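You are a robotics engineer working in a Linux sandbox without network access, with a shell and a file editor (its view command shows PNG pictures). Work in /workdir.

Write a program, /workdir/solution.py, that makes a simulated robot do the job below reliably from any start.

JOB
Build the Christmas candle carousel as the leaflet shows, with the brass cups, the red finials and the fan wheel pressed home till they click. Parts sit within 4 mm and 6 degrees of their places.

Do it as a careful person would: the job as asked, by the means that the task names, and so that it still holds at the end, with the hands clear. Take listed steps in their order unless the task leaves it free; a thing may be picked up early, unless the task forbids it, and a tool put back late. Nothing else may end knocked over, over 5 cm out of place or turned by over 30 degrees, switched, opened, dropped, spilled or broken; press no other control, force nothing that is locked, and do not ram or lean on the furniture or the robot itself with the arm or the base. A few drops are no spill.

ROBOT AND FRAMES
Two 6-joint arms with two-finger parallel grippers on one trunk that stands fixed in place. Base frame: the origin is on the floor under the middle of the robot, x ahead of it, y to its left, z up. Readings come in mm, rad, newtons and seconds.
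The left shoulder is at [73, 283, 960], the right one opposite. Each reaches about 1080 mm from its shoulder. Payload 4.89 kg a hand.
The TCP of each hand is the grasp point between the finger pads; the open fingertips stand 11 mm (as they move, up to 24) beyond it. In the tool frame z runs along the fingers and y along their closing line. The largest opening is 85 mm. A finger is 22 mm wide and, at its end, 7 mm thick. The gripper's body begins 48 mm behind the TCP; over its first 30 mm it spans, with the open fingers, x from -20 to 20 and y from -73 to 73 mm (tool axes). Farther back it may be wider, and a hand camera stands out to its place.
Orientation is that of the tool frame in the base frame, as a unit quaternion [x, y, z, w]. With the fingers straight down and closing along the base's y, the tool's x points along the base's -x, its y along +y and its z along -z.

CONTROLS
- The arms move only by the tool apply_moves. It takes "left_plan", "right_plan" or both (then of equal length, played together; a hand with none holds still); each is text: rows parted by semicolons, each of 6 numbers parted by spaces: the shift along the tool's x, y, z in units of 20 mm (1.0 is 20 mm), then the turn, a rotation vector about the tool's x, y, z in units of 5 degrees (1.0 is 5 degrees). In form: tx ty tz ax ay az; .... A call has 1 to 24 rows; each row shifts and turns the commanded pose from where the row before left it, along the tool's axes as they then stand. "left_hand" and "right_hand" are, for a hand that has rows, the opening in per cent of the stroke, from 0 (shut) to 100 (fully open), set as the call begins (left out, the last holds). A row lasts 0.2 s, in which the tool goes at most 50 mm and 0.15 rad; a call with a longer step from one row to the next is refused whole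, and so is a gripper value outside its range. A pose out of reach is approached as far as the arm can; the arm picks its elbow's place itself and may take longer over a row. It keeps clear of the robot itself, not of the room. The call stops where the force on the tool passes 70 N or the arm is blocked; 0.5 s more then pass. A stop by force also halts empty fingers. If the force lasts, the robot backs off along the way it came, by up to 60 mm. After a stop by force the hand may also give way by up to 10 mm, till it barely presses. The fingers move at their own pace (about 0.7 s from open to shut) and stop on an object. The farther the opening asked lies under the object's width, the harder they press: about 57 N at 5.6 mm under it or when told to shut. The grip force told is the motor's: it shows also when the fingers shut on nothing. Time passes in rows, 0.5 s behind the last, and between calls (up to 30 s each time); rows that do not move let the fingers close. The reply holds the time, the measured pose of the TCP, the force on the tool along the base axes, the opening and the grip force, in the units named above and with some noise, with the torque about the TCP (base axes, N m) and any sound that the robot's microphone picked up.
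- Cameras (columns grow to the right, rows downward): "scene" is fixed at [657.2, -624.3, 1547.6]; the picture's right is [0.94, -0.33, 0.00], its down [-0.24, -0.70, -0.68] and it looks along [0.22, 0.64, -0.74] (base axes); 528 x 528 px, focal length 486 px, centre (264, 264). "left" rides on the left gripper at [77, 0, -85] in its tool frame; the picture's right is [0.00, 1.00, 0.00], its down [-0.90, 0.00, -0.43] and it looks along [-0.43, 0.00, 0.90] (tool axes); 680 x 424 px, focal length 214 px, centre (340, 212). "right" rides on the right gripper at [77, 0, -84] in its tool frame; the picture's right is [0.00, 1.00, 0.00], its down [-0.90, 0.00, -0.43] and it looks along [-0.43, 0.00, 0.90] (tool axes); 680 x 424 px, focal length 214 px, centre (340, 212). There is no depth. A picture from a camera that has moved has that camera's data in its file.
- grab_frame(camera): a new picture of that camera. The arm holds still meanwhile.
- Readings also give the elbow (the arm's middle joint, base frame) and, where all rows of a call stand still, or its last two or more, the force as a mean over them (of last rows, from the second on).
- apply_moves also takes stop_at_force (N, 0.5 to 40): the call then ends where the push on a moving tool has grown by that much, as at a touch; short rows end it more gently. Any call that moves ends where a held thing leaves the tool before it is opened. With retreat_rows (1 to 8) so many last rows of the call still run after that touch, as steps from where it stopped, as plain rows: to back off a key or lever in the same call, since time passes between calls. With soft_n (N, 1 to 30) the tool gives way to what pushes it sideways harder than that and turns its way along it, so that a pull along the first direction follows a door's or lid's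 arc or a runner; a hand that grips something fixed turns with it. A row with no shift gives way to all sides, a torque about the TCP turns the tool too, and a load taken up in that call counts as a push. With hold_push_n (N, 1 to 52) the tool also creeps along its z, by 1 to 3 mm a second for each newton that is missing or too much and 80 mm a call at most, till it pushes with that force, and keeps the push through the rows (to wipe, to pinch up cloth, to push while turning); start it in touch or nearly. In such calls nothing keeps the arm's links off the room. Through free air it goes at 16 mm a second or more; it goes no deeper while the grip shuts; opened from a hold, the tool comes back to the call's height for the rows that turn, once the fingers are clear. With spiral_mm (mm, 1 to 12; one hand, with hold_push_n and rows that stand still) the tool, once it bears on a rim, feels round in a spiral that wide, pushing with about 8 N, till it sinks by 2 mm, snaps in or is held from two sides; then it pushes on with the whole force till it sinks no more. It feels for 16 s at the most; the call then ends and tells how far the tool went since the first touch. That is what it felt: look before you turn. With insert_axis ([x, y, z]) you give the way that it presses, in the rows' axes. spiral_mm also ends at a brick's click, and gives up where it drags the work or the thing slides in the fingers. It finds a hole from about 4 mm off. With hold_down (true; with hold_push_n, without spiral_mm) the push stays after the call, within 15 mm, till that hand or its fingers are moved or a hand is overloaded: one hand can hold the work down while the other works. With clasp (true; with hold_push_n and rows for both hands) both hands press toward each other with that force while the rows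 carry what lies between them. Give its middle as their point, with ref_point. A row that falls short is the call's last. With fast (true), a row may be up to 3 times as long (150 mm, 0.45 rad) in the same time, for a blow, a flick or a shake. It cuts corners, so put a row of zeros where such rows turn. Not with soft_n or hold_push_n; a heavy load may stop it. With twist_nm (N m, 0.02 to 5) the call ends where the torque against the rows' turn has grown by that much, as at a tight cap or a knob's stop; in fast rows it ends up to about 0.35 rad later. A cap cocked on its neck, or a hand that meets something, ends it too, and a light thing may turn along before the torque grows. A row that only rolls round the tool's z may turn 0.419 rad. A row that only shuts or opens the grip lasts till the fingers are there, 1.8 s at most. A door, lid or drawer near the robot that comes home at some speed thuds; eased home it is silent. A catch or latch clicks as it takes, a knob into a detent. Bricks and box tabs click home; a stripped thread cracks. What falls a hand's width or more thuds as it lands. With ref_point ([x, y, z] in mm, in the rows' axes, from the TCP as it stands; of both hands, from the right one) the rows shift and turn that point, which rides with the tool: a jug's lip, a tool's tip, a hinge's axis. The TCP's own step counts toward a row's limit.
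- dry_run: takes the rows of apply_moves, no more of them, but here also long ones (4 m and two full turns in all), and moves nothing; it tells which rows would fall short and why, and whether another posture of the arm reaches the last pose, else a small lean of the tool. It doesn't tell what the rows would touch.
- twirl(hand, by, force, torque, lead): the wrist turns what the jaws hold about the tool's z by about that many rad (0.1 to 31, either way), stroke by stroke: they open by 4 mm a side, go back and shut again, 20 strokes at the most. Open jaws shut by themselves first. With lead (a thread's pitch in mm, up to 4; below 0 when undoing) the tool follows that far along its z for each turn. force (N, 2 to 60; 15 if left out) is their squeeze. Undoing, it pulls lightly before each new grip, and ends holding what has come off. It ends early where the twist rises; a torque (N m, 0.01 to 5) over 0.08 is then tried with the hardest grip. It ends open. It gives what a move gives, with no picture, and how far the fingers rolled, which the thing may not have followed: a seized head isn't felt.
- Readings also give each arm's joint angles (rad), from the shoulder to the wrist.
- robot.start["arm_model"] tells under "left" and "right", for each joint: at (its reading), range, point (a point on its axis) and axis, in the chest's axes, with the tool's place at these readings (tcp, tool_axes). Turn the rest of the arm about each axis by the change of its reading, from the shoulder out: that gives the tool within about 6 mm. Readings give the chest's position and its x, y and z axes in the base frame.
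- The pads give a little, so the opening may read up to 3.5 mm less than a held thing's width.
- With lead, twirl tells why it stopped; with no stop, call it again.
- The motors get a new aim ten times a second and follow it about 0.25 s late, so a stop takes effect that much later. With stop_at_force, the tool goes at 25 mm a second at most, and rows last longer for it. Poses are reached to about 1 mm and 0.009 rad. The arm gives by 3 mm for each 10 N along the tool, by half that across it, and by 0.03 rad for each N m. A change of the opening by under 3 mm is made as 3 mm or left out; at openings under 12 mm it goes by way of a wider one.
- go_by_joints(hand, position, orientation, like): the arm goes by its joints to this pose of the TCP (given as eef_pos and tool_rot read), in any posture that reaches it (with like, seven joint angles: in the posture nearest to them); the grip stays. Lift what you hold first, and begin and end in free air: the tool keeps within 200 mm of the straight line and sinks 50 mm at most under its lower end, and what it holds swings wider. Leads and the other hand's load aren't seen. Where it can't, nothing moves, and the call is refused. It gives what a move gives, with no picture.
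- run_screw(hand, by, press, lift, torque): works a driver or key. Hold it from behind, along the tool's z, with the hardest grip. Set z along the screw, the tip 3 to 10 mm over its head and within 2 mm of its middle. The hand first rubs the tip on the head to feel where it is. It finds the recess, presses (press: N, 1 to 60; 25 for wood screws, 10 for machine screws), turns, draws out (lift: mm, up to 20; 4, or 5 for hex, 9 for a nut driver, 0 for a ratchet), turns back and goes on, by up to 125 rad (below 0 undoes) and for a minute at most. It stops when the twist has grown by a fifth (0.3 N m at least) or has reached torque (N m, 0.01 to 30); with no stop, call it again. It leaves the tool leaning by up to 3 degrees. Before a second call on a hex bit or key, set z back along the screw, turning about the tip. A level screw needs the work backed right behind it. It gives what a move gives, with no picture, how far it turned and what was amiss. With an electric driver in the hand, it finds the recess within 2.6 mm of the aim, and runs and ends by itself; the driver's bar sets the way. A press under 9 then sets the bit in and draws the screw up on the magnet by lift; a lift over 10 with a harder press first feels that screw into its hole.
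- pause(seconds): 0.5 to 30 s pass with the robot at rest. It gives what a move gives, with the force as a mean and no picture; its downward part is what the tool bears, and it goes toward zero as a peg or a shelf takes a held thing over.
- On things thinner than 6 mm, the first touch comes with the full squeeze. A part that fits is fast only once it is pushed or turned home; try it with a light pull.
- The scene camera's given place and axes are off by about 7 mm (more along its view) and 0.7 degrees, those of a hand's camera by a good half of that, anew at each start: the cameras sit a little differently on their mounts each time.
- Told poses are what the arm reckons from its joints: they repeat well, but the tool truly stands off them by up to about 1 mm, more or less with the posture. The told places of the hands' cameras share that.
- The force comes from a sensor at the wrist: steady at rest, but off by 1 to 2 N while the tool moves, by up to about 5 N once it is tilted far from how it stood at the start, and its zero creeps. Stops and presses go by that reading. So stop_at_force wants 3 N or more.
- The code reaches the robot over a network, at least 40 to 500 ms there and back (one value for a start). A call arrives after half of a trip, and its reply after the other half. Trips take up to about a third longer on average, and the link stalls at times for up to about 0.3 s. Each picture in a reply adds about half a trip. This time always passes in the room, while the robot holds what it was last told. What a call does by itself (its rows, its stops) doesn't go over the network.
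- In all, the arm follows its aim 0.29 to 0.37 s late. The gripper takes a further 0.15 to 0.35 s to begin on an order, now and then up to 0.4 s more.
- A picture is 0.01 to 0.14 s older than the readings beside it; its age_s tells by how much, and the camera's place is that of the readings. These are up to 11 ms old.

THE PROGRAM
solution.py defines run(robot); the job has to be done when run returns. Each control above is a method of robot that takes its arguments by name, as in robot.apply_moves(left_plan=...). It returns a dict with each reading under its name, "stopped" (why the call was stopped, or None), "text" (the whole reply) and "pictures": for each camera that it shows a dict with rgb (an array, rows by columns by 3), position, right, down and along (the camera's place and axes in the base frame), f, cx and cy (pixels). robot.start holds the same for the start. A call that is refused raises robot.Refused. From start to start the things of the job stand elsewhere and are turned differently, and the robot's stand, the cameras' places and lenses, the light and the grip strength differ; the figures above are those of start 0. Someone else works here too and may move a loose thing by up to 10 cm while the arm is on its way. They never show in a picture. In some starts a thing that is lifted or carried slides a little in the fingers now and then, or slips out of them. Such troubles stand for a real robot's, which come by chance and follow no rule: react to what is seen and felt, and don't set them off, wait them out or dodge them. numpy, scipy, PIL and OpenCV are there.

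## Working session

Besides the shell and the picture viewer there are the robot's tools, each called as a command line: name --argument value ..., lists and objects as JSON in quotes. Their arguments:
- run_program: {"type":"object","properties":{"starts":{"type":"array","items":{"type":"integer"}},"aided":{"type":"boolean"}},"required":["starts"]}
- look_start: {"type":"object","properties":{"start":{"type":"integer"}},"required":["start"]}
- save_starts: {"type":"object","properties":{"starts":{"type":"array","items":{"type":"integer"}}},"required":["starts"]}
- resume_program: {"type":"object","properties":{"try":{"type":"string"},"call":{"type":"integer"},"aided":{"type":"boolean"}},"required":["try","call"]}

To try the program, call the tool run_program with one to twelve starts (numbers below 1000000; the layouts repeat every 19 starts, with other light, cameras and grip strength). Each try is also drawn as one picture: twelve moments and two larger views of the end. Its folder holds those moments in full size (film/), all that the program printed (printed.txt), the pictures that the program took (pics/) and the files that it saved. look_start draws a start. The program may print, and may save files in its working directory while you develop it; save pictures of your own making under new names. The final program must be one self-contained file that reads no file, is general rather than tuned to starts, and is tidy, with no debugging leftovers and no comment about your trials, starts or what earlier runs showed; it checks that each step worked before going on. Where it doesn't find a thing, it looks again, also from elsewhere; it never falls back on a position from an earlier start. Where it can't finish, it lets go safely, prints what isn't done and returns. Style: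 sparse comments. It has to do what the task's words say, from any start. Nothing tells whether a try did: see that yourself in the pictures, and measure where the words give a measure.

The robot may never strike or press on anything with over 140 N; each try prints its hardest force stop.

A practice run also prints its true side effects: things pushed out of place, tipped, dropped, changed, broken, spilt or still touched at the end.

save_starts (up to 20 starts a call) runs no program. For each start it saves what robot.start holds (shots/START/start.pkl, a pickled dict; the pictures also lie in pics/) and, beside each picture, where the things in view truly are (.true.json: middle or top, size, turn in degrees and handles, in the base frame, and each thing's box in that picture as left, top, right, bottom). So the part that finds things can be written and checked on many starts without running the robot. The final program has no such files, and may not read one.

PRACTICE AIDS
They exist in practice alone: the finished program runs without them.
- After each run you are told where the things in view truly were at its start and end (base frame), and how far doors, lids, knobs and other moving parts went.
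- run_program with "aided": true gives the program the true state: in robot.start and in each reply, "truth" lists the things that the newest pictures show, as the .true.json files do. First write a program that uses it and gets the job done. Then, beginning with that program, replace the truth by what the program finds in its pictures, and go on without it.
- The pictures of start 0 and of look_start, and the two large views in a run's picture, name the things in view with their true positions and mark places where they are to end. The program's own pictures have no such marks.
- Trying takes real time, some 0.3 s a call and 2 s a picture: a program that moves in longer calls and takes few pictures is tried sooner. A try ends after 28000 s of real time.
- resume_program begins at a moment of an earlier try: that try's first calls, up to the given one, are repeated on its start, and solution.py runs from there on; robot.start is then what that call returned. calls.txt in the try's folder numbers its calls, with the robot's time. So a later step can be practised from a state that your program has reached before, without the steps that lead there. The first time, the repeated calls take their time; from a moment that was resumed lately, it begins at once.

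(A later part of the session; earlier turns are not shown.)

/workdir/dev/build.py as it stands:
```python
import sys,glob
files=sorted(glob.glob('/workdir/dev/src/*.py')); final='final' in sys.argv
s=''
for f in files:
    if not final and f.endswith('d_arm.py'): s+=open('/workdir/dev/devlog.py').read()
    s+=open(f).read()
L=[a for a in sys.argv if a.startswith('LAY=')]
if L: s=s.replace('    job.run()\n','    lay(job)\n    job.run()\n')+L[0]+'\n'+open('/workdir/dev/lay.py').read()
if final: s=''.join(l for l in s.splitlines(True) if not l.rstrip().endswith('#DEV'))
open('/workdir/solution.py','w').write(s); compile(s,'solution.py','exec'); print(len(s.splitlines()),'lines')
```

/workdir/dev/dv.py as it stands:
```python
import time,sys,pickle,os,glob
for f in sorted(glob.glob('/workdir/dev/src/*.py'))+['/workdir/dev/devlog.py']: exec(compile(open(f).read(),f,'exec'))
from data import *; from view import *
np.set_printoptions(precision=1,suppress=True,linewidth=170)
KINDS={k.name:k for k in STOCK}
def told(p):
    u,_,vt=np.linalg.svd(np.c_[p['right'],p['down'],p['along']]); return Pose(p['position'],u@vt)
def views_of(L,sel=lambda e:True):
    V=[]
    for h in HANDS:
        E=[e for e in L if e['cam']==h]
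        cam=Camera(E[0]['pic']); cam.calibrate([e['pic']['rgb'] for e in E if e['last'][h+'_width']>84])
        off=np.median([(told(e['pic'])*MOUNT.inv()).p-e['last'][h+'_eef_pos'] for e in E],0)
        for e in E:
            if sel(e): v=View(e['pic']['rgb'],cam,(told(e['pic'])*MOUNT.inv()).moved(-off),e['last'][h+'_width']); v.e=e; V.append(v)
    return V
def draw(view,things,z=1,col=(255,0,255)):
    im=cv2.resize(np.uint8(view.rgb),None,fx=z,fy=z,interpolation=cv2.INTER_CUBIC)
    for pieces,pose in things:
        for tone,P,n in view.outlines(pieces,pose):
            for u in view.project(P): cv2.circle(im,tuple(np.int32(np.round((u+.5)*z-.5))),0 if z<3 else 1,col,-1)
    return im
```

run_program --starts '[105,106,107,108,109]'

```text
start 105: the program ran to its end; ended at 1216 s after 652 calls; force stops 0; side effects: none; picture: runs/022_start105/film.png
truly, at the start (base frame, mm): carousel base middle [960.0, 11.0, 750.0], turned -98.0 degrees; turntable middle [1059.0, -397.0, 831.0], turned 80.0 degrees; fir tree middle [782.0, 423.0, 751.0], turned -10.0 degrees; fir tree middle [745.0, 416.0, 772.0], turned -116.0 degrees; fir tree middle [785.0, 98.0, 772.0], turned 64.0 degrees; pillar middle [843.0, 325.0, 821.0], turned -90.0 degrees; pillar middle [843.0, 265.0, 821.0], turned -90.0 degrees; cross bar middle [809.0, 2.0, 747.0], turned -89.0 degrees; candle middle [859.0, -207.0, 778.0], turned -90.0 degrees; candle middle [859.0, -269.0, 778.0], turned -90.0 degrees; candle middle [859.0, -331.0, 778.0], turned -90.0 degrees; candle middle [859.0, -393.0, 778.0], turned -90.0 degrees; star middle [725.0, 155.0, 770.0], turned -22.0 degrees; finial middle [732.0, 246.0, 750.0], turned -59.0 degrees; finial middle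 [744.0, -238.0, 750.0], turned 3.0 degrees; candle cup middle [744.0, -377.0, 754.0], turned 103.0 degrees
truly, at the end (base frame, mm): carousel base middle [815.0, -35.0, 750.0], turned -99.0 degrees; turntable middle [815.0, -36.0, 839.0], turned 143.0 degrees; fir tree middle [835.0, -7.0, 800.0], turned -160.0 degrees; fir tree middle [780.0, -32.0, 800.0], turned -113.0 degrees; fir tree middle [828.0, -68.0, 800.0], turned 126.0 degrees; pillar middle [802.0, -114.0, 822.0], turned -149.0 degrees; pillar middle [827.0, 43.0, 822.0], turned -67.0 degrees; cross bar middle [815.0, -35.0, 877.0], turned -99.0 degrees; candle middle [875.0, -94.0, 799.0], turned -93.0 degrees; candle middle [890.0, 2.0, 799.0], turned -105.0 degrees; candle middle [754.0, 23.0, 799.0], turned -103.0 degrees; candle middle [739.0, -72.0, 799.0], turned -80.0 degrees; star middle [814.0, -36.0, 970.0], turned 81.0 degrees; finial middle [827.0, 43.0, 898.0], turned 11.0 degrees; finial middle [802.0, -114.0, 898.0], turned -168.0 degrees; candle cup middle [875.0, -94.0, 765.0], turned 110.0 degrees
The carousel is built.
829 MB

start 106: the program ran to its end; ended at 1093 s after 557 calls; force stops 0; side effects: none; picture: runs/022_start106/film.png
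truly, at the start (base frame, mm): carousel base middle [921.0, 96.0, 750.0], turned -105.0 degrees; turntable middle [1061.0, -140.0, 827.0], turned 90.0 degrees; fir tree middle [730.0, 492.0, 772.0], turned 98.0 degrees; fir tree middle [719.0, 160.0, 772.0], turned 94.0 degrees; fir tree middle [741.0, 238.0, 772.0], turned 139.0 degrees; pillar middle [808.0, 427.0, 821.0], turned -87.0 degrees; pillar middle [811.0, 367.0, 821.0], turned -87.0 degrees; cross bar middle [672.0, 124.0, 747.0], turned 94.0 degrees; candle middle [834.0, -77.0, 778.0], turned -81.0 degrees; candle middle [844.0, -138.0, 778.0], turned -81.0 degrees; candle middle [854.0, -199.0, 778.0], turned -81.0 degrees; candle middle [864.0, -260.0, 778.0], turned -81.0 degrees; star middle [744.0, 57.0, 770.0], turned -92.0 degrees; finial middle [671.0, 391.0, 750.0], turned -113.0 degrees; finial middle [842.0, -400.0, 750.0], turned 73.0 degrees; candle cup middle [695.0, -163.0, 754.0], turned -33.0 degrees
truly, at the end (base frame, mm): carousel base middle [764.0, 70.0, 750.0], turned -104.0 degrees; turntable middle [764.0, 70.0, 839.0], turned 137.0 degrees; fir tree middle [730.0, 78.0, 800.0], turned 35.0 degrees; fir tree middle [775.0, 37.0, 800.0], turned 142.0 degrees; fir tree middle [788.0, 96.0, 800.0], turned 1.0 degrees; pillar middle [745.0, -7.0, 822.0], turned 174.0 degrees; pillar middle [783.0, 148.0, 822.0], turned -77.0 degrees; cross bar middle [764.0, 70.0, 877.0], turned 76.0 degrees; candle middle [842.0, 100.0, 799.0], turned -89.0 degrees; candle middle [820.0, 7.0, 799.0], turned -105.0 degrees; candle middle [685.0, 40.0, 799.0], turned -84.0 degrees; candle middle [709.0, 133.0, 799.0], turned -118.0 degrees; star middle [764.0, 70.0, 970.0], turned -104.0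 degrees; finial middle [783.0, 148.0, 898.0], turned 174.0 degrees; finial middle [745.0, -7.0, 898.0], turned -143.0 degrees; candle cup middle [843.0, 100.0, 765.0], turned -17.0 degrees
The carousel is built.
746 MB

start 107: the program ran to its end; ended at 1065 s after 534 calls; force stops 0; side effects: none; picture: runs/022_start107/film.png
truly, at the start (base frame, mm): carousel base middle [935.0, 95.0, 750.0], turned 103.0 degrees; turntable middle [960.0, -285.0, 831.0], turned 46.0 degrees; fir tree middle [744.0, 231.0, 772.0], turned 89.0 degrees; fir tree middle [687.0, 345.0, 772.0], turned -7.0 degrees; fir tree middle [666.0, 253.0, 772.0], turned -80.0 degrees; pillar middle [793.0, 425.0, 821.0], turned -90.0 degrees; pillar middle [793.0, 365.0, 821.0], turned -90.0 degrees; cross bar middle [732.0, 44.0, 747.0], turned 122.0 degrees; candle middle [809.0, -107.0, 778.0], turned -90.0 degrees; candle middle [809.0, -169.0, 778.0], turned -90.0 degrees; candle middle [809.0, -231.0, 778.0], turned -90.0 degrees; candle middle [809.0, -293.0, 778.0], turned -90.0 degrees; star middle [716.0, 546.0, 770.0], turned 71.0 degrees; finial middle [769.0, 170.0, 750.0], turned 170.0 degrees; finial middle [691.0, -238.0, 750.0], turned -13.0 degrees; candle cup middle [700.0, -298.0, 754.0], turned -169.0 degrees
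truly, at the end (base frame, mm): carousel base middle [764.0, 47.0, 750.0], turned 103.0 degrees; turntable middle [764.0, 47.0, 839.0], turned 43.0 degrees; fir tree middle [730.0, 39.0, 800.0], turned 55.0 degrees; fir tree middle [774.0, 80.0, 800.0], turned -114.0 degrees; fir tree middle [788.0, 21.0, 800.0], turned 30.0 degrees; pillar middle [746.0, 125.0, 821.0], turned -167.0 degrees; pillar middle [782.0, -31.0, 821.0], turned -105.0 degrees; cross bar middle [764.0, 47.0, 877.0], turned 104.0 degrees; candle middle [820.0, 110.0, 799.0], turned 161.0 degrees; candle middle [842.0, 16.0, 799.0], turned -115.0 degrees; candle middle [708.0, -16.0, 799.0], turned -69.0 degrees; candle middle [686.0, 78.0, 799.0], turned -101.0 degrees; star middle [764.0, 47.0, 970.0], turned -76.0 degrees; finial middle [746.0, 125.0, 898.0], turned -168.0 degrees; finial middle [782.0, -31.0, 898.0], turned -171.0 degrees; candle cup middle [708.0, -16.0, 765.0], turned -127.0 degrees
The carousel is built.
785 MB

start 108: the program ran to its end; ended at 1197 s after 612 calls; force stops 0; side effects: none; picture: runs/022_start108/film.png
truly, at the start (base frame, mm): carousel base middle [925.0, 33.0, 750.0], turned -85.0 degrees; turntable middle [989.0, -302.0, 827.0], turned -121.0 degrees; fir tree middle [739.0, 457.0, 772.0], turned -121.0 degrees; fir tree middle [665.0, 367.0, 772.0], turned 74.0 degrees; fir tree middle [700.0, 60.0, 772.0], turned 122.0 degrees; pillar middle [793.0, 375.0, 821.0], turned -90.0 degrees; pillar middle [793.0, 315.0, 821.0], turned -90.0 degrees; cross bar middle [682.0, 18.0, 747.0], turned -78.0 degrees; candle middle [803.0, -184.0, 778.0], turned -90.0 degrees; candle middle [802.0, -246.0, 778.0], turned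 -90.0 degrees; candle middle [802.0, -308.0, 778.0], turned -90.0 degrees; candle middle [802.0, -370.0, 778.0], turned -90.0 degrees; star middle [675.0, 302.0, 770.0], turned -47.0 degrees; finial middle [769.0, 147.0, 750.0], turned -66.0 degrees; finial middle [768.0, -9.0, 750.0], turned 41.0 degrees; candle cup middle [870.0, -209.0, 754.0], turned -129.0 degrees
truly, at the end (base frame, mm): carousel base middle [765.0, -1.0, 750.0], turned -85.0 degrees; turntable middle [765.0, -2.0, 839.0], turned -84.0 degrees; fir tree middle [779.0, 30.0, 800.0], turned 121.0 degrees; fir tree middle [730.0, -5.0, 800.0], turned 73.0 degrees; fir tree middle [785.0, -30.0, 800.0], turned -141.0 degrees; pillar middle [757.0, 78.0, 821.0], turned -176.0 degrees; pillar middle [772.0, -81.0, 821.0], turned -120.0 degrees; cross bar middle [764.0, -2.0, 877.0], turned -84.0 degrees; candle middle [691.0, 40.0, 799.0], turned -109.0 degrees; candle middle [700.0, -56.0, 799.0], turned -73.0 degrees; candle middle [837.0, -43.0, 799.0], turned -81.0 degrees; candle middle [829.0, 53.0, 799.0], turned -65.0 degrees; star middle [765.0, -1.0, 970.0], turned -84.0 degrees; finial middle [772.0, -81.0, 898.0], turned 2.0 degrees; finial middle [757.0, 78.0, 898.0], turned 35.0 degrees; candle cup middle [838.0, -43.0, 765.0], turned -133.0 degrees
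The carousel is built.
750 MB

start 109: the program ran to its end; ended at 1132 s after 592 calls; force stops 0; side effects: none; picture: runs/022_start109/film.png
truly, at the start (base frame, mm): carousel base middle [843.0, 36.0, 750.0], turned 84.0 degrees; turntable middle [898.0, -265.0, 837.0], turned -93.0 degrees; fir tree middle [622.0, 84.0, 772.0], turned 163.0 degrees; fir tree middle [694.0, 122.0, 772.0], turned -5.0 degrees; fir tree middle [620.0, 335.0, 772.0], turned -15.0 degrees; pillar middle [745.0, 360.0, 821.0], turned -86.0 degrees; pillar middle [750.0, 300.0, 821.0], turned -86.0 degrees; cross bar middle [694.0, -5.0, 747.0], turned -87.0 degrees; candle middle [791.0, -209.0, 778.0], turned -87.0 degrees; candle middle [795.0, -271.0, 778.0], turned -87.0 degrees; candle middle [798.0, -332.0, 778.0], turned -87.0 degrees; candle middle [801.0, -394.0, 778.0], turned -87.0 degrees; star middle [630.0, 280.0, 770.0], turned -88.0 degrees; finial middle [682.0, 169.0, 750.0], turned 98.0 degrees; finial middle [666.0, -253.0, 750.0], turned -82.0 degrees; candle cup middle [895.0, -363.0, 754.0], turned 119.0 degrees
truly, at the end (base frame, mm): carousel base middle [715.0, -24.0, 750.0], turned 83.0 degrees; turntable middle [715.0, -24.0, 839.0], turned -96.0 degrees; fir tree middle [729.0, -56.0, 800.0], turned -130.0 degrees; fir tree middle [681.0, -20.0, 800.0], turned 27.0 degrees; fir tree middle [736.0, 4.0, 800.0], turned -80.0 degrees; pillar middle [724.0, 55.0, 821.0], turned -130.0 degrees; pillar middle [706.0, -104.0, 821.0], turned -66.0 degrees; cross bar middle [715.0, -24.0, 877.0], turned -97.0 degrees; candle middle [777.0, -81.0, 799.0], turned -108.0 degrees; candle middle [789.0, 15.0, 799.0], turned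 -87.0 degrees; candle middle [652.0, 32.0, 799.0], turned -100.0 degrees; candle middle [641.0, -64.0, 799.0], turned -88.0 degrees; star middle [715.0, -24.0, 970.0], turned -97.0 degrees; finial middle [724.0, 55.0, 898.0], turned 78.0 degrees; finial middle [706.0, -104.0, 898.0], turned -170.0 degrees; candle cup middle [778.0, -80.0, 765.0], turned 120.0 degrees
59 TROUBLE the base is not where it was
The carousel is built.
802 MB
```

```bash
cd /workdir/dev; python3 st.py '022*'; grep -E "sits [a-z ]+ 0\.(1|2|3[0-5])" ../runs/022*/log.txt | cut -c1-120; grep -cE "gone|slid" ../runs/022*/log.txt; grep -hE "heard" ../runs/02[12]*/log.txt | head
```

```text
turntable tries {1: 4, 2: 1} xy 0.7 z [-1.3 -0.9 -0.9  0.  11.1] | sits [74 75 79] z [-1.4 -0.2  0.4] tilt 0.3
tree tries {1: 15} xy 0.6 z [-1.7 -1.4 -1.2 -0.9  0.8] | sits [30 49 79] z [-2.6 -1.3 -0.1] tilt 0.7
cup tries {1: 20} xy 0.4 z [0.9 1.2 1.3 1.4 1.6] | sits [27 42 62] z [-2.4 -0.1  1.3] tilt 3.0
     {"'snap'": 20} F [20. 31. 44.] high [-4.3 -0.7  0.2]
pillar tries {1: 9, 7: 1} xy 0.6 z [-1.4 -0.1  0.1  0.2 13. ] | sits [56 64 74] z [-0.7  0.3  2.3] tilt 0.5
cross bar tries {1: 5} xy 0.6 z [-1.  -0.8  0.1  0.2  0.2] | sits [63 64 70] z [-2.1 -0.4  0.5] tilt 3.0
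finial tries {1: 10} xy 0.7 z [0.  0.5 1.2 1.4 1.5] | sits [64 64 76] z [-0.8  0.1  2.1] tilt 1.7
     {"'snap'": 10} F [ 7.  22.5 24. ] high [-1.3 -0.1  0.4]
candle tries {1: 19, 4: 1} xy 0.8 z [-0.1  0.   0.2  0.3 12.6] | sits [43 47 57] z [-3.2 -1.5  0.6] tilt 0.7
fan wheel tries {1: 5} xy 0.5 z [1.6 2.7 2.7 2.8 2.9] | sits [52 52 63] z [-1.   0.6  1.6] tilt 1.1
     {"'snap'": 5} F [ 8. 23. 24.] high [1.4 1.6 1.8]
star tries {1: 5} xy 0.6 z [-0.3  0.   0.1  0.2  0.2] | sits [34 36 63] z [-0.1  0.5  1.3] tilt 0.7
../runs/022_start106/log.txt:555 95 sits cup 0.27 [ 0.  -0.3 -0.4] 0.4 
../runs/022_start108/log.txt:610 103 sits star 0.34 [-0.2  0.2  0.9] 0.1 
../runs/022_start105/log.txt:3
../runs/022_start106/log.txt:2
../runs/022_start107/log.txt:0
../runs/022_start108/log.txt:0
../runs/022_start109/log.txt:2
```

run_program --starts '[110,111,112,113,114]'

```text
start 110: the program ran to its end; ended at 1168 s after 609 calls; force stops 0; side effects: none; picture: runs/023_start110/film.png
truly, at the start (base frame, mm): carousel base middle [887.0, 63.0, 750.0], turned -86.0 degrees; turntable middle [967.0, -321.0, 831.0], turned 125.0 degrees; fir tree middle [744.0, 503.0, 772.0], turned 71.0 degrees; fir tree middle [872.0, 522.0, 772.0], turned -167.0 degrees; fir tree middle [782.0, 418.0, 783.0], turned -54.0 degrees; pillar middle [837.0, 479.0, 821.0], turned -89.0 degrees; pillar middle [838.0, 419.0, 821.0], turned -89.0 degrees; cross bar middle [744.0, 138.0, 747.0], turned -88.0 degrees; candle middle [809.0, -107.0, 778.0], turned -90.0 degrees; candle middle [809.0, -169.0, 778.0], turned -90.0 degrees; candle middle [809.0, -231.0, 778.0], turned -90.0 degrees; candle middle [809.0, -293.0, 778.0], turned -90.0 degrees; star middle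 [708.0, 6.0, 770.0], turned -33.0 degrees; finial middle [733.0, -45.0, 750.0], turned 164.0 degrees; finial middle [866.0, -96.0, 750.0], turned -172.0 degrees; candle cup middle [686.0, -124.0, 754.0], turned 167.0 degrees
truly, at the end (base frame, mm): carousel base middle [762.0, 45.0, 750.0], turned -86.0 degrees; turntable middle [763.0, 45.0, 839.0], turned 154.0 degrees; fir tree middle [782.0, 16.0, 800.0], turned 68.0 degrees; fir tree middle [778.0, 77.0, 800.0], turned -177.0 degrees; fir tree middle [728.0, 43.0, 800.0], turned -52.0 degrees; pillar middle [767.0, -35.0, 821.0], turned -166.0 degrees; pillar middle [757.0, 125.0, 821.0], turned -117.0 degrees; cross bar middle [762.0, 45.0, 877.0], turned -86.0 degrees; candle middle [828.0, 98.0, 799.0], turned -70.0 degrees; candle middle [697.0, -8.0, 799.0], turned -79.0 degrees; candle middle [834.0, 2.0, 799.0], turned -86.0 degrees; candle middle [690.0, 89.0, 799.0], turned -101.0 degrees; star middle [762.0, 45.0, 970.0], turned -86.0 degrees; finial middle [767.0, -35.0, 898.0], turned 30.0 degrees; finial middle [757.0, 125.0, 898.0], turned 144.0 degrees; candle cup middle [828.0, 98.0, 765.0], turned -163.0 degrees
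44 TROUBLE the star slipped out
The carousel is built.
721 MB

start 111: the program ran to its end; ended at 986 s after 519 calls; force stops 0; side effects: none; picture: runs/023_start111/film.png
truly, at the start (base frame, mm): carousel base middle [948.0, 134.0, 750.0], turned 103.0 degrees; turntable middle [968.0, -65.0, 837.0], turned -83.0 degrees; fir tree middle [677.0, 475.0, 772.0], turned -61.0 degrees; fir tree middle [672.0, 540.0, 772.0], turned -163.0 degrees; fir tree middle [676.0, 43.0, 772.0], turned 49.0 degrees; pillar middle [793.0, 475.0, 821.0], turned -90.0 degrees; pillar middle [793.0, 415.0, 821.0], turned -90.0 degrees; cross bar middle [786.0, 132.0, 747.0], turned -89.0 degrees; candle middle [815.0, -36.0, 778.0], turned -90.0 degrees; candle middle [815.0, -98.0, 778.0], turned -90.0 degrees; candle middle [815.0, -160.0, 778.0], turned -90.0 degrees; candle middle [815.0, -222.0, 778.0], turned -90.0 degrees; star middle [689.0, 406.0, 770.0], turned 31.0 degrees; finial middle [846.0, 613.0, 750.0], turned -110.0 degrees; finial middle [944.0, -164.0, 750.0], turned -124.0 degrees; candle cup middle [699.0, -169.0, 754.0], turned 98.0 degrees
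truly, at the end (base frame, mm): carousel base middle [764.0, 108.0, 750.0], turned 105.0 degrees; turntable middle [764.0, 108.0, 839.0], turned -74.0 degrees; fir tree middle [730.0, 98.0, 800.0], turned -49.0 degrees; fir tree middle [772.0, 141.0, 800.0], turned 42.0 degrees; fir tree middle [789.0, 83.0, 800.0], turned 134.0 degrees; pillar middle [744.0, 185.0, 821.0], turned -155.0 degrees; pillar middle [784.0, 30.0, 821.0], turned -117.0 degrees; cross bar middle [764.0, 107.0, 877.0], turned 104.0 degrees; candle middle [843.0, 79.0, 799.0], turned -51.0 degrees; candle middle [818.0, 171.0, 799.0], turned 168.0 degrees; candle middle [685.0, 137.0, 799.0], turned -86.0 degrees; candle middle [709.0, 43.0, 799.0], turned -59.0 degrees; star middle [763.0, 108.0, 970.0], turned -75.0 degrees; finial middle [744.0, 185.0, 898.0], turned 157.0 degrees; finial middle [784.0, 30.0, 898.0], turned 8.0 degrees; candle cup middle [818.0, 172.0, 765.0], turned 156.0 degrees
The carousel is built.
739 MB

start 112: the program ran to its end; ended at 1207 s after 548 calls; force stops 0; side effects: none; picture: runs/023_start112/film.png
truly, at the start (base frame, mm): carousel base middle [935.0, -16.0, 750.0], turned 43.0 degrees; turntable middle [963.0, -262.0, 837.0], turned -80.0 degrees; fir tree middle [676.0, 192.0, 772.0], turned -21.0 degrees; fir tree middle [839.0, 399.0, 772.0], turned -126.0 degrees; fir tree middle [688.0, 336.0, 772.0], turned 47.0 degrees; pillar middle [793.0, 325.0, 821.0], turned -90.0 degrees; pillar middle [793.0, 265.0, 821.0], turned -90.0 degrees; cross bar middle [750.0, -8.0, 747.0], turned -89.0 degrees; candle middle [813.0, -207.0, 778.0], turned -85.0 degrees; candle middle [819.0, -269.0, 778.0], turned -85.0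 degrees; candle middle [824.0, -331.0, 778.0], turned -85.0 degrees; candle middle [830.0, -392.0, 778.0], turned -85.0 degrees; star middle [867.0, 258.0, 770.0], turned -155.0 degrees; finial middle [707.0, 116.0, 750.0], turned 89.0 degrees; finial middle [685.0, -54.0, 750.0], turned -101.0 degrees; candle cup middle [723.0, -216.0, 752.0], turned -98.0 degrees
truly, at the end (base frame, mm): carousel base middle [767.0, 13.0, 750.0], turned 43.0 degrees; turntable middle [767.0, 13.0, 839.0], turned -77.0 degrees; fir tree middle [791.0, -12.0, 800.0], turned 68.0 degrees; fir tree middle [777.0, 47.0, 800.0], turned -169.0 degrees; fir tree middle [733.0, 5.0, 800.0], turned 37.0 degrees; pillar middle [826.0, 68.0, 821.0], turned -148.0 degrees; pillar middle [708.0, -42.0, 821.0], turned -97.0 degrees; cross bar middle [767.0, 13.0, 877.0], turned 43.0 degrees; candle middle [778.0, -70.0, 799.0], turned -139.0 degrees; candle middle [755.0, 96.0, 799.0], turned -151.0 degrees; candle middle [684.0, 30.0, 799.0], turned -109.0 degrees; candle middle [849.0, -5.0, 799.0], turned -105.0 degrees; star middle [767.0, 12.0, 970.0], turned -137.0 degrees; finial middle [826.0, 68.0, 898.0], turned 33.0 degrees; finial middle [708.0, -42.0, 898.0], turned -20.0 degrees; candle cup middle [778.0, -71.0, 765.0], turned -142.0 degrees
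The carousel is built.
726 MB

start 113: the program ran to its end; ended at 1152 s after 591 calls; force stops 0; side effects: none; picture: runs/023_start113/film.png
truly, at the start (base frame, mm): carousel base middle [911.0, -20.0, 750.0], turned -95.0 degrees; turntable middle [955.0, -356.0, 831.0], turned 76.0 degrees; fir tree middle [747.0, 405.0, 772.0], turned 6.0 degrees; fir tree middle [700.0, 430.0, 751.0], turned -149.0 degrees; fir tree middle [734.0, 96.0, 772.0], turned -52.0 degrees; pillar middle [762.0, 336.0, 821.0], turned -91.0 degrees; pillar middle [761.0, 276.0, 821.0], turned -91.0 degrees; cross bar middle [750.0, 0.0, 747.0], turned -95.0 degrees; candle middle [809.0, -207.0, 778.0], turned -90.0 degrees; candle middle [809.0, -269.0, 778.0], turned -90.0 degrees; candle middle [809.0, -331.0, 778.0], turned -90.0 degrees; candle middle [809.0, -393.0, 778.0], turned -90.0 degrees; star middle [770.0, 151.0, 770.0], turned 160.0 degrees; finial middle [694.0, -5.0, 750.0], turned 76.0 degrees; finial middle [652.0, -341.0, 750.0], turned -141.0 degrees; candle cup middle [744.0, -129.0, 754.0], turned -179.0 degrees
truly, at the end (base frame, mm): carousel base middle [765.0, 2.0, 750.0], turned -94.0 degrees; turntable middle [765.0, 2.0, 839.0], turned 145.0 degrees; fir tree middle [730.0, 5.0, 800.0], turned 0.0 degrees; fir tree middle [785.0, 31.0, 800.0], turned -115.0 degrees; fir tree middle [780.0, -30.0, 800.0], turned -1.0 degrees; pillar middle [759.0, -78.0, 821.0], turned -172.0 degrees; pillar middle [771.0, 81.0, 821.0], turned -128.0 degrees; cross bar middle [765.0, 2.0, 877.0], turned 86.0 degrees; candle middle [830.0, -51.0, 799.0], turned -98.0 degrees; candle middle [692.0, -42.0, 799.0], turned -76.0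 degrees; candle middle [836.0, 45.0, 799.0], turned -78.0 degrees; candle middle [699.0, 55.0, 799.0], turned -98.0 degrees; star middle [765.0, 2.0, 970.0], turned 86.0 degrees; finial middle [771.0, 81.0, 898.0], turned -7.0 degrees; finial middle [759.0, -78.0, 898.0], turned -167.0 degrees; candle cup middle [693.0, -42.0, 765.0], turned -149.0 degrees
The carousel is built.
763 MB

start 114: the program ran to its end; ended at 1224 s after 658 calls; force stops 0; side effects: none; picture: runs/023_start114/film.png
truly, at the start (base frame, mm): carousel base middle [953.0, 55.0, 750.0], turned -92.0 degrees; turntable middle [988.0, -272.0, 831.0], turned 143.0 degrees; fir tree middle [780.0, 523.0, 772.0], turned -134.0 degrees; fir tree middle [891.0, 178.0, 751.0], turned -114.0 degrees; fir tree middle [828.0, 483.0, 772.0], turned 91.0 degrees; pillar middle [860.0, 381.0, 821.0], turned -97.0 degrees; pillar middle [852.0, 322.0, 821.0], turned -97.0 degrees; cross bar middle [796.0, 95.0, 747.0], turned -84.0 degrees; candle middle [859.0, -107.0, 778.0], turned -90.0 degrees; candle middle [859.0, -169.0, 778.0], turned -90.0 degrees; candle middle [859.0, -231.0, 778.0], turned -90.0 degrees; candle middle [859.0, -293.0, 778.0], turned -90.0 degrees; star middle [726.0, 422.0, 770.0], turned -84.0 degrees; finial middle [724.0, 202.0, 750.0], turned -47.0 degrees; finial middle [738.0, -192.0, 750.0], turned 38.0 degrees; candle cup middle [736.0, -76.0, 754.0], turned -135.0 degrees
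truly, at the end (base frame, mm): carousel base middle [815.0, 48.0, 750.0], turned -92.0 degrees; turntable middle [815.0, 48.0, 839.0], turned 147.0 degrees; fir tree middle [780.0, 50.0, 800.0], turned -166.0 degrees; fir tree middle [835.0, 77.0, 800.0], turned 28.0 degrees; fir tree middle [831.0, 17.0, 800.0], turned -27.0 degrees; pillar middle [818.0, 128.0, 821.0], turned -177.0 degrees; pillar middle [812.0, -32.0, 821.0], turned -132.0 degrees; cross bar middle [815.0, 48.0, 877.0], turned -92.0 degrees; candle middle [886.0, 93.0, 799.0], turned -66.0 degrees; candle middle [748.0, 99.0, 799.0], turned -124.0 degrees; candle middle [882.0, -3.0, 799.0], turned -97.0 degrees; candle middle [744.0, 3.0, 799.0], turned -78.0 degrees; star middle [815.0, 48.0, 970.0], turned 88.0 degrees; finial middle [818.0, 128.0, 898.0], turned -166.0 degrees; finial middle [812.0, -32.0, 898.0], turned -165.0 degrees; candle cup middle [749.0, 99.0, 765.0], turned -149.0 degrees
212 TROUBLE the cup is not where it was
The carousel is built.
828 MB
```

```bash
cd /workdir/dev; ls ../runs | tail -6; wc -l ../solution.py; grep -c '#DEV' ../solution.py; python3 st.py '023*'; grep -E "sits [a-z ]+ 0\.(1|2|3[0-5])" ../runs/023*/log.txt | cut -c1-120; grep -hE "heard" ../runs/023*/log.txt | head
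```

```text
022_start109
023_start110
023_start111
023_start112
023_start113
023_start114
1943 ../solution.py
24
turntable tries {1: 5} xy 0.7 z [-1.5 -1.  -0.8 -0.7 -0.1] | sits [72 73 85] z [-1.  -0.5  0.6] tilt 0.1
tree tries {1: 15} xy 0.7 z [-1.9 -1.2 -1.1 -0.9  0.1] | sits [52 54 73] z [-2.1 -0.9  0.1] tilt 0.7
cup tries {1: 20} xy 0.4 z [-1.2  1.2  1.3  1.3  2. ] | sits [35 38 59] z [-2.4  0.1  1.7] tilt 3.1
     {"'snap'": 20} F [24. 34. 44.] high [-5.3 -0.8  0.1]
pillar tries {1: 10} xy 0.6 z [-1.4 -0.2  0.   0.   0.2] | sits [49 67 75] z [-1.   0.5  2.3] tilt 0.4
cross bar tries {1: 5} xy 0.5 z [-0.1 -0.1  0.2  0.5  1.5] | sits [64 64 70] z [-1.6 -0.4  1. ] tilt 1.5
finial tries {1: 10} xy 0.6 z [-0.2  1.2  1.4  1.5  1.5] | sits [34 67 75] z [-0.9  0.1  1.6] tilt 1.3
     {"'snap'": 10} F [11. 23. 24.] high [-1.2 -0.1  0.2]
candle tries {1: 18, 2: 2} xy 0.7 z [-0.3  0.   0.2  0.3 13.9] | sits [45 48 61] z [-2.4 -1.1  0.4] tilt 0.7
fan wheel tries {1: 5} xy 0.4 z [1.9 2.7 2.9 3.  3. ] | sits [51 51 63] z [-0.9  0.4  1.5] tilt 1.2
     {"'snap'": 5} F [ 8. 23. 24.] high [1.4 1.6 1.9]
star tries {1: 5} xy 0.5 z [-0.2 -0.1  0.   0.1  0.1] | sits [ 0 16 65] z [-1.   0.   1.8] tilt 0.9
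../runs/023_start111/log.txt:517 78 sits finial 0.34 [-0.1  0.5  0.5] 0.3 
../runs/023_start112/log.txt:546 88 sits cup 0.35 [ 0.1 -0.2  1. ] 0.0 
```

```bash
cd /workdir/dev; grep -E "star|TROUBLE" ../runs/023_start110/log.txt | sed -E 's/ +/ /g; s/\[ /[/g' | cut -c1-150 | head -30; echo; grep -E "touch|held|slid" ../runs/022*/log.txt | grep -E "pillar" | awk -F'[: ]' '{c[$1]++} END{for(k in c) print k, c[k]}'
```

```text
32 32 found star 0.65 [707.9 7.2 769.9] 0 
32 32 target [768. 48. 740.] [887.2 64. 740. ] ['cross bar', 'finial', 'star']
32 33 PLAN star t0 left lean 0 c0.7 [708. 7. 796.] t0 r12 s661 24 -> spot t0 [815. 244. 796.] t0 r-3 s668 24
37 33 refit star 0.67 0.82 [707.8 6.5 769.5] 0 moved [-0.1 -0.6 -0.4] 
39 33 refit star 0.71 0.87 [707.9 6.4 769.5] 0 moved [0.1 -0.1 -0.4] 
41 33 picked star left lean 0 w 6.1 err [0.1 -0. 0.3]
44 33 TROUBLE the star slipped out
75 54 found star 0.48 [822.5 273.1 746.8] 97 
530 102 refit star 0.5 0.63 [822.3 273.4 746.1] 98 moved [0.2 0.1 -0.5] 
532 102 refit star 0.57 0.76 [822.3 273.6 745.5] 98 moved [0. 0.3 -1.1] 
534 102 picked star left lean 90 w 15.0 err [-0.3 -0. -0.6]
539 102 held star 0.007 [0.5 0. 1. ] 0 at [601.1 -29.8 1060.8] 
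549 103 held star 0.034 [-0.5 0. 3. ] 0 at [708.7 -370.6 794. ] 
554 103 down star [0. 0. 1.]
557 103 refit star 0.86 0.86 [710.2 -371.1 769.6] 0 moved [0.2 -0. -0.3] 
557 103 cost star [[3]]
557 103 PLAN star t0 right lean 10 c0.7 [708. -371. 797.] t10 r-8 s499 24 -> SEAT [763. 43. 997.] t10 r-72 s761 24
560 103 refit star 0.83 0.81 [710.3 -371.1 769. ] 0 moved [0.1 -0. -0.8] 
562 103 refit star 0.85 0.86 [710.5 -371.2 768.7] 0 moved [0.1 -0.2 -1.2] 
564 103 picked star right lean 10 w 6.1 err [0.3 0. -0. ]
568 103 held star 0.000 [-0.5 0. 1.5] 0 at [762.2 46. 1003.2] 
571 103 touch star [0.3 1. -0.2] F [-0.5 0.5 1.3]
574 103 sits star 0.65 [0.5 0.2 1.8] 0.9 
607 109 sits star 0.37 [0.2 -0.1 -0.4] 0.1 

../runs/022_start105/log.txt 4
../runs/022_start109/log.txt 16
../runs/022_start108/log.txt 4
../runs/022_start107/log.txt 4
../runs/022_start106/log.txt 4
```

```bash
cd /workdir/runs; grep -E "sits star" 02[123]*/log.txt | sed -E 's/ +/ /g; s/\[ /[/g; s/log.txt//' | awk '$5<0.5' | cut -c1-100; for d in 023*; do tail -1 $d/log.txt | cut -c1-100; done; grep -E "touch pillar|slid pillar|held pillar|hole" 022_start109/log.txt | grep -A22 -m1 "held pillar" | sed -E 's/ +/ /g; s/\[ /[/g' | cut -c1-110
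```

```text
021_start101/:585 102 sits star 0.45 [-0. 0.7 1. ] 0.2 
021_start102/:604 97 sits star 0.44 [0.3 0. -0.7] 0.6 
022_start106/:521 89 sits star 0.44 [0.7 0.3 -0.1] 0.7 
022_start108/:610 103 sits star 0.34 [-0.2 0.2 0.9] 0.1 
022_start109/:590 126 sits star 0.39 [-0.3 -0.4 0.6] 0.3 
023_start110/:607 109 sits star 0.37 [0.2 -0.1 -0.4] 0.1 
023_start112/:546 88 sits star 0.45 [0.1 0.4 1.1] 0.2 
023_start113/:589 92 sits star 0.37 [-0.1 -0.2 0.6] 0.2 
023_start114/:656 128 sits star 0.0 [0. 0. 0.] 0.0 
607 109 sits star 0.37 [ 0.2 -0.1 -0.4] 0.1 
517 78 sits star 0.65 [-0.5 -0.3  0.4] 0.5 
546 88 sits star 0.45 [0.1 0.4 1.1] 0.2 
589 92 sits star 0.37 [-0.1 -0.2  0.6] 0.2 
656 128 sits star 0.0 [0. 0. 0.] 0.0 
307 92 held pillar 0.036 [-1. 0. 2.] 2 at [706. -103.6 857.8] 
307 92 hole [-0.1 0. -0. ]
309 92 touch pillar [0.1 0.3 13. ] F [0.1 -0.1 1.5]
311 92 held pillar 0.033 [0. 0. 1.5] 2 at [706.4 -103.8 858.4] 
311 92 hole [-0.2 -0.1 -0. ]
314 92 touch pillar [1.5 -0.6 12.8] F [0.8 0. 1.2]
316 93 held pillar 0.020 [0.5 0. 1. ] 2 at [707.5 -105. 858.2] 
316 93 hole [-0.1 0. -0. ]
319 93 touch pillar [-1.4 0.8 12.8] F [0.1 0.3 1.4]
321 93 held pillar 0.009 [0.5 0. 1. ] 2 at [705.4 -103.3 858.3] 
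321 93 hole [0. 0.1 -0. ]
323 93 touch pillar [1.9 -1.2 12.6] F [0.8 -0.7 1.2]
325 93 held pillar 0.029 [-1. 0. 2.5] 4 at [708.7 -105.3 858.5] 
325 94 hole [-0.2 -0. -0. ]
327 94 touch pillar [1.9 2.3 13. ] F [0.7 -1.1 1.9]
329 94 held pillar 0.045 [-0.5 0. 1.5] 2 at [707. -102.3 858. ] 
329 94 hole [0. 0.1 -0. ]
332 94 touch pillar [0.3 -2.5 12.8] F [1. -0.4 1.8]
334 94 slid pillar 0.052 [0.5 0. 1.5] 4 at [706.4 -106.4 858.3] 
334 94 hole [-0.1 0.1 -0. ]
338 94 touch pillar [-0.7 -1.1 -1.3] F [1.9 0.2 1.9]
352 96 held pillar 0.002 [1.5 0. 0. ] 0 at [726.8 54.7 857.3] 
352 96 hole [-0.4 0.1 -0. ]
```

```bash
cd /workdir/dev; python3 build.py final; cp ../solution.py final_v1.py; cd ..; grep -nE "LOG|DEV|open\(|pickle|truth|resource|traceback|print\(" solution.py; awk 'length>120' solution.py | wc -l; grep -nE '^\s*#' solution.py | grep -v -- '-----' | cut -c1-140; sed -n '/def free_hands/,$p' solution.py
```

```text
1877 lines
1872:        print("Not done: %s. Last setback: %s." % (missing, why) if missing else "The carousel is built.")
0
272:# Straight edges of the open gripper in the tool frame; the background lies left of each.
468:            # Glints look like other materials, so where the table begins counts for more.
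1251:        # A part that was seen in its seat before and turns up nowhere else is only hard to see.
1324:# x, y, heading and tilt of the left hand as it looks over the table; the right hand mirrors them.
1549:            # A leaning hand gives way sideways when it meets the rim, which tips the part in the fingers.
1556:            # Meeting the rim early shows that the part has slid down in the fingers.
1660:            # A tree right behind the shaft is the hardest to put in.
    def free_hands(self):
        """Puts down whatever is still held."""
        for arm in self.arms:
            if arm.part and not arm.part.seat and not arm.clicked:
                with contextlib.suppress(*SETBACKS):
                    self.move(arm, arm.column(arm.pose, arm.pose.p[2], arm.pose.p[2] + 25), step=10)
                    self.put_down(arm)
            if arm.part:
                arm.part.pose = arm.pose * arm.held
                with contextlib.suppress(*SETBACKS):
                    self.let_go(arm, arm.grasp.width + 9)

    def step(self):
        world = self.world
        if world.stale:
            self.look_round()
            self.target = None
        elif self.site is None or apart(self.site, world.base.pose.p) > 20:
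            self.bring_base()
        else:
            self.keep_out = np.vstack([slab(circle(r, 400), 0) + world.base.pose.p for r in (110, 125)])
            seat = next(seat for seat in world.seats if not seat.done)
            loose = [other for other in world.seats if other.kind is seat.kind and other.part and not other.done]
            if loose:
                self.press_again(loose[0])
            else:
                self.advance(seat.kind)

    def run(self):
        """Works till a last look round shows every seat filled, or till it gets no further."""
        world, most, idle, checked, why = self.world, 0, 0, False, "none"
        while idle < 40 and self.mishaps < 8:
            done = sum(seat.done for seat in world.seats)
            if done > most:
                most, self.mishaps, idle = done, 0, 0
            idle += 1
            try:
                if done == len(world.seats) and not world.stale:
                    if checked:
                        break
                    world.stale = True
                checked = world.stale
                self.step()
            except SETBACKS as setback:
                self.mishaps, why = self.mishaps + 1, str(setback)
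                self.free_hands()
                world.stale = True
        for arm in self.arms:
            with contextlib.suppress(*SETBACKS):
                self.make_way(arm, lowest=930)
        missing = ", ".join(seat.kind.name for seat in world.seats if not seat.done)
        print("Not done: %s. Last setback: %s." % (missing, why) if missing else "The carousel is built.")


def run(robot):
    job = Job(robot)
    job.run()
```

run_program --starts '[115,116,117,118,119]'

```text
start 115: the program ran to its end; ended at 1253 s after 654 calls; force stops 0; side effects: none; picture: runs/024_start115/film.png
truly, at the start (base frame, mm): carousel base middle [894.0, 60.0, 750.0], turned -95.0 degrees; turntable middle [941.0, -384.0, 831.0], turned 114.0 degrees; fir tree middle [700.0, 428.0, 772.0], turned -110.0 degrees; fir tree middle [694.0, 215.0, 772.0], turned 78.0 degrees; fir tree middle [672.0, 151.0, 772.0], turned -173.0 degrees; pillar middle [800.0, 352.0, 821.0], turned -90.0 degrees; pillar middle [800.0, 292.0, 821.0], turned -90.0 degrees; cross bar middle [736.0, 58.0, 747.0], turned 89.0 degrees; candle middle [815.0, -160.0, 778.0], turned -91.0 degrees; candle middle [814.0, -222.0, 778.0], turned -91.0 degrees; candle middle [813.0, -284.0, 778.0], turned -91.0 degrees; candle middle [812.0, -346.0, 778.0], turned -91.0 degrees; star middle [682.0, 78.0, 770.0], turned 147.0 degrees; finial middle [848.0, 492.0, 750.0], turned 71.0 degrees; finial middle [778.0, -96.0, 750.0], turned -35.0 degrees; candle cup middle [677.0, -334.0, 754.0], turned 130.0 degrees
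truly, at the end (base frame, mm): carousel base middle [764.0, 11.0, 750.0], turned -95.0 degrees; turntable middle [764.0, 10.0, 839.0], turned 146.0 degrees; fir tree middle [729.0, 13.0, 800.0], turned -139.0 degrees; fir tree middle [784.0, 39.0, 800.0], turned -36.0 degrees; fir tree middle [779.0, -21.0, 800.0], turned -107.0 degrees; pillar middle [758.0, -69.0, 821.0], turned -178.0 degrees; pillar middle [771.0, 91.0, 821.0], turned -122.0 degrees; cross bar middle [764.0, 11.0, 877.0], turned 85.0 degrees; candle middle [829.0, -43.0, 799.0], turned -110.0 degrees; candle middle [837.0, 53.0, 799.0], turned -87.0 degrees; candle middle [691.0, -31.0, 799.0], turned -83.0 degrees; candle middle [700.0, 64.0, 799.0], turned -97.0 degrees; star middle [764.0, 11.0, 970.0], turned 85.0 degrees; finial middle [771.0, 91.0, 898.0], turned 17.0 degrees; finial middle [758.0, -69.0, 898.0], turned 176.0 degrees; candle cup middle [692.0, -32.0, 765.0], turned 167.0 degrees
The carousel is built.

start 116: the program ran to its end; ended at 1273 s after 639 calls; force stops 0; side effects: none; picture: runs/024_start116/film.png
truly, at the start (base frame, mm): carousel base middle [854.0, 15.0, 750.0], turned -104.0 degrees; turntable middle [961.0, -209.0, 837.0], turned -106.0 degrees; fir tree middle [699.0, 435.0, 772.0], turned -175.0 degrees; fir tree middle [615.0, 165.0, 772.0], turned -92.0 degrees; fir tree middle [614.0, 405.0, 772.0], turned -154.0 degrees; pillar middle [743.0, 375.0, 821.0], turned -90.0 degrees; pillar middle [743.0, 315.0, 821.0], turned -90.0 degrees; cross bar middle [692.0, 48.0, 747.0], turned -94.0 degrees; candle middle [759.0, -157.0, 778.0], turned -90.0 degrees; candle middle [759.0, -219.0, 778.0], turned -90.0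 degrees; candle middle [759.0, -281.0, 778.0], turned -90.0 degrees; candle middle [759.0, -343.0, 778.0], turned -90.0 degrees; star middle [622.0, 338.0, 770.0], turned -162.0 degrees; finial middle [639.0, -49.0, 750.0], turned 172.0 degrees; finial middle [690.0, 189.0, 750.0], turned -44.0 degrees; candle cup middle [640.0, -202.0, 754.0], turned 45.0 degrees
truly, at the end (base frame, mm): carousel base middle [717.0, 13.0, 750.0], turned -104.0 degrees; turntable middle [716.0, 13.0, 839.0], turned -104.0 degrees; fir tree middle [740.0, 39.0, 800.0], turned 113.0 degrees; fir tree middle [726.0, -21.0, 800.0], turned -30.0 degrees; fir tree middle [682.0, 21.0, 800.0], turned -163.0 degrees; pillar middle [697.0, -64.0, 822.0], turned 167.0 degrees; pillar middle [737.0, 90.0, 822.0], turned -129.0 degrees; cross bar middle [716.0, 12.0, 877.0], turned -104.0 degrees; candle middle [759.0, -157.0, 778.0], turned -90.0 degrees; candle middle [759.0, -219.0, 778.0], turned -90.0 degrees; candle middle [759.0, -281.0, 778.0], turned -90.0 degrees; candle middle [759.0, -343.0, 778.0], turned -90.0 degrees; star middle [622.0, 338.0, 770.0], turned -162.0 degrees; finial middle [693.0, 130.0, 750.0], turned -169.0 degrees; finial middle [737.0, 90.0, 898.0], turned 168.0 degrees; candle cup middle [662.0, 77.0, 765.0], turned 42.0 degrees
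Not done: finial, candle, candle, candle, candle, fan wheel, star. Last setback: no finial is found.

start 117: the program ran to its end; ended at 1056 s after 545 calls; force stops 0; side effects: none; picture: runs/024_start117/film.png
truly, at the start (base frame, mm): carousel base middle [892.0, 62.0, 750.0], turned -80.0 degrees; turntable middle [984.0, -200.0, 837.0], turned -66.0 degrees; fir tree middle [693.0, 21.0, 772.0], turned -49.0 degrees; fir tree middle [728.0, 438.0, 772.0], turned 10.0 degrees; fir tree middle [685.0, 434.0, 772.0], turned 5.0 degrees; pillar middle [798.0, 364.0, 821.0], turned -88.0 degrees; pillar middle [800.0, 304.0, 821.0], turned -88.0 degrees; cross bar middle [719.0, 10.0, 747.0], turned -86.0 degrees; candle middle [808.0, -182.0, 778.0], turned -87.0 degrees; candle middle [811.0, -244.0, 778.0], turned -87.0 degrees; candle middle [814.0, -306.0, 778.0], turned -87.0 degrees; candle middle [818.0, -368.0, 778.0], turned -87.0 degrees; star middle [803.0, 451.0, 770.0], turned 117.0 degrees; finial middle [978.0, 215.0, 750.0], turned -48.0 degrees; finial middle [678.0, 193.0, 750.0], turned 153.0 degrees; candle cup middle [736.0, -460.0, 754.0], turned 140.0 degrees
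truly, at the end (base frame, mm): carousel base middle [763.0, -3.0, 750.0], turned -80.0 degrees; turntable middle [763.0, -3.0, 839.0], turned -79.0 degrees; fir tree middle [786.0, -30.0, 800.0], turned 47.0 degrees; fir tree middle [728.0, -10.0, 800.0], turned -6.0 degrees; fir tree middle [774.0, 30.0, 800.0], turned -104.0 degrees; pillar middle [776.0, -82.0, 821.0], turned -122.0 degrees; pillar middle [749.0, 76.0, 821.0], turned -68.0 degrees; cross bar middle [763.0, -3.0, 877.0], turned -80.0 degrees; candle middle [703.0, -63.0, 799.0], turned -63.0 degrees; candle middle [839.0, -39.0, 799.0], turned -89.0 degrees; candle middle [822.0, 56.0, 799.0], turned -65.0 degrees; candle middle [687.0, 33.0, 799.0], turned -91.0 degrees; star middle [762.0, -3.0, 970.0], turned 99.0 degrees; finial middle [776.0, -82.0, 898.0], turned 145.0 degrees; finial middle [749.0, 76.0, 898.0], turned 161.0 degrees; candle cup middle [839.0, -39.0, 765.0], turned 172.0 degrees
The carousel is built.

start 118: the program ran to its end; ended at 1181 s after 528 calls; force stops 0; side effects: none; picture: runs/024_start118/film.png
truly, at the start (base frame, mm): carousel base middle [828.0, 85.0, 750.0], turned -88.0 degrees; turntable middle [923.0, -324.0, 831.0], turned 111.0 degrees; fir tree middle [601.0, 367.0, 772.0], turned 67.0 degrees; fir tree middle [770.0, 464.0, 772.0], turned 129.0 degrees; fir tree middle [666.0, 70.0, 772.0], turned -63.0 degrees; pillar middle [699.0, 388.0, 821.0], turned -86.0 degrees; pillar middle [703.0, 328.0, 821.0], turned -86.0 degrees; cross bar middle [690.0, 50.0, 747.0], turned -90.0 degrees; candle middle [759.0, -157.0, 778.0], turned -90.0 degrees; candle middle [759.0, -219.0, 778.0], turned -90.0 degrees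; candle middle [759.0, -281.0, 778.0], turned -90.0 degrees; candle middle [759.0, -343.0, 778.0], turned -90.0 degrees; star middle [640.0, -5.0, 770.0], turned 54.0 degrees; finial middle [688.0, 505.0, 750.0], turned 105.0 degrees; finial middle [641.0, -192.0, 750.0], turned -112.0 degrees; candle cup middle [629.0, -338.0, 754.0], turned 12.0 degrees
truly, at the end (base frame, mm): carousel base middle [779.0, 61.0, 750.0], turned -88.0 degrees; turntable middle [779.0, 61.0, 839.0], turned 152.0 degrees; fir tree middle [795.0, 92.0, 800.0], turned -46.0 degrees; fir tree middle [744.0, 60.0, 800.0], turned 93.0 degrees; fir tree middle [797.0, 31.0, 800.0], turned 7.0 degrees; pillar middle [782.0, -19.0, 821.0], turned 178.0 degrees; pillar middle [775.0, 141.0, 821.0], turned -127.0 degrees; cross bar middle [779.0, 61.0, 877.0], turned -88.0 degrees; candle middle [845.0, 112.0, 799.0], turned -56.0 degrees; candle middle [712.0, 9.0, 799.0], turned -66.0 degrees; candle middle [708.0, 106.0, 799.0], turned -94.0 degrees; candle middle [850.0, 16.0, 799.0], turned -82.0 degrees; star middle [779.0, 61.0, 970.0], turned -87.0 degrees; finial middle [775.0, 141.0, 898.0], turned 166.0 degrees; finial middle [782.0, -19.0, 898.0], turned -162.0 degrees; candle cup middle [845.0, 112.0, 765.0], turned -62.0 degrees
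The carousel is built.

start 119: the program ran to its end; ended at 1376 s after 724 calls; force stops 0; side effects: none; picture: runs/024_start119/film.png
truly, at the start (base frame, mm): carousel base middle [926.0, 160.0, 750.0], turned 99.0 degrees; turntable middle [1090.0, -139.0, 827.0], turned -124.0 degrees; fir tree middle [684.0, 558.0, 772.0], turned 154.0 degrees; fir tree middle [726.0, 186.0, 772.0], turned 27.0 degrees; fir tree middle [695.0, 99.0, 772.0], turned 102.0 degrees; pillar middle [768.0, 519.0, 821.0], turned -89.0 degrees; pillar middle [769.0, 459.0, 821.0], turned -89.0 degrees; cross bar middle [754.0, 146.0, 747.0], turned -89.0 degrees; candle middle [785.0, -61.0, 778.0], turned -86.0 degrees; candle middle [790.0, -123.0, 778.0], turned -86.0 degrees; candle middle [794.0, -185.0, 778.0], turned -86.0 degrees; candle middle [799.0, -247.0, 778.0], turned -86.0 degrees; star middle [920.0, 557.0, 770.0], turned 50.0 degrees; finial middle [701.0, 322.0, 750.0], turned -15.0 degrees; finial middle [912.0, -15.0, 750.0], turned -178.0 degrees; candle cup middle [804.0, -325.0, 754.0], turned 80.0 degrees
truly, at the end (base frame, mm): carousel base middle [767.0, 97.0, 750.0], turned 100.0 degrees; turntable middle [768.0, 97.0, 839.0], turned -79.0 degrees; fir tree middle [779.0, 130.0, 800.0], turned 122.0 degrees; fir tree middle [790.0, 70.0, 800.0], turned 82.0 degrees; fir tree middle [733.0, 90.0, 800.0], turned 123.0 degrees; pillar middle [781.0, 18.0, 821.0], turned -166.0 degrees; pillar middle [753.0, 176.0, 821.0], turned -138.0 degrees; cross bar middle [767.0, 97.0, 877.0], turned 100.0 degrees; candle middle [843.0, 61.0, 799.0], turned -26.0 degrees; candle middle [827.0, 156.0, 799.0], turned 160.0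 degrees; candle middle [708.0, 37.0, 799.0], turned -91.0 degrees; candle middle [691.0, 132.0, 799.0], turned -87.0 degrees; star middle [767.0, 97.0, 970.0], turned -80.0 degrees; finial middle [753.0, 176.0, 898.0], turned 177.0 degrees; finial middle [781.0, 18.0, 898.0], turned -26.0 degrees; candle cup middle [843.0, 61.0, 765.0], turned 20.0 degrees
The carousel is built.
```

```bash
cd /workdir/runs/024_start116; ls; ls pics | wc -l; ls pics | tail -4; head -3 calls.txt; tail -3 calls.txt | cut -c1-200; cat /workdir/dev/lk.py
```

```text
calls.txt
film
film.png
pics
printed.txt
solution.py
400
690_right.json
690_right.png
692_right.json
692_right.png
1 1.1 s apply_moves
2 5.3 s apply_moves
3 8.1 s apply_moves
637 1254.9 s grab_frame
638 1269.6 s apply_moves
639 1272.8 s apply_moves
from dv import *
def looks(run):
    out=[]
    with open(f'/workdir/runs/{run}/looks.pkl','rb') as f:
        while True:
            try: out.append(pickle.load(f))
            except EOFError: break
    F=sorted([f for f in glob.glob(f'/workdir/runs/{run}/pics/*.png') if not os.path.basename(f).startswith('000')],key=lambda f:int(os.path.basename(f).split('_')[0]))
    if len(F)!=len(out): print('pics',len(F),'records',len(out))
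    for r,f in zip(out,F): r['run']=run; r['file']=f
    return out
def rgb_of(r): return cv2.imread(r['file'])[...,::-1].copy()
def view_of(r,L=None):
    rgb=rgb_of(r); cam=Camera(dict(f=r['f'],cx=r['cx'],cy=r['cy'],rgb=rgb))
    last=[q for q in (L or [r]) if q['hand']==r['hand']][-1]
    cam.seat=Pose(*last['seat']); cam.table_colour=r['colour']
    v=View(rgb,cam,Pose(*r['tool']),r['width']); v.mind(r['racks']); v.r=r; return v
def true_of(r,name,p):
    T=[t for t in r['truth'] if LOG.NAMES.get(t['name'],t['name'])==name]
    return min(T,key=lambda t:norm(np.array(t['centre'])-p)) if T else None
def zoom(v,c,w,z,things=()):
    u=v.project(np.array([c],float))[0]; im=crop(np.uint8(v.rgb),u,w,w,z)
    for (pieces,p),col in zip(things,((255,0,255),(0,255,255),(255,255,0))):
        for tone,P,n in v.outlines(pieces,p):
            for q in v.project(P): cv2.circle(im,tuple(np.int32((q-u+w/2)*z)),1,col,-1)
    return im
```

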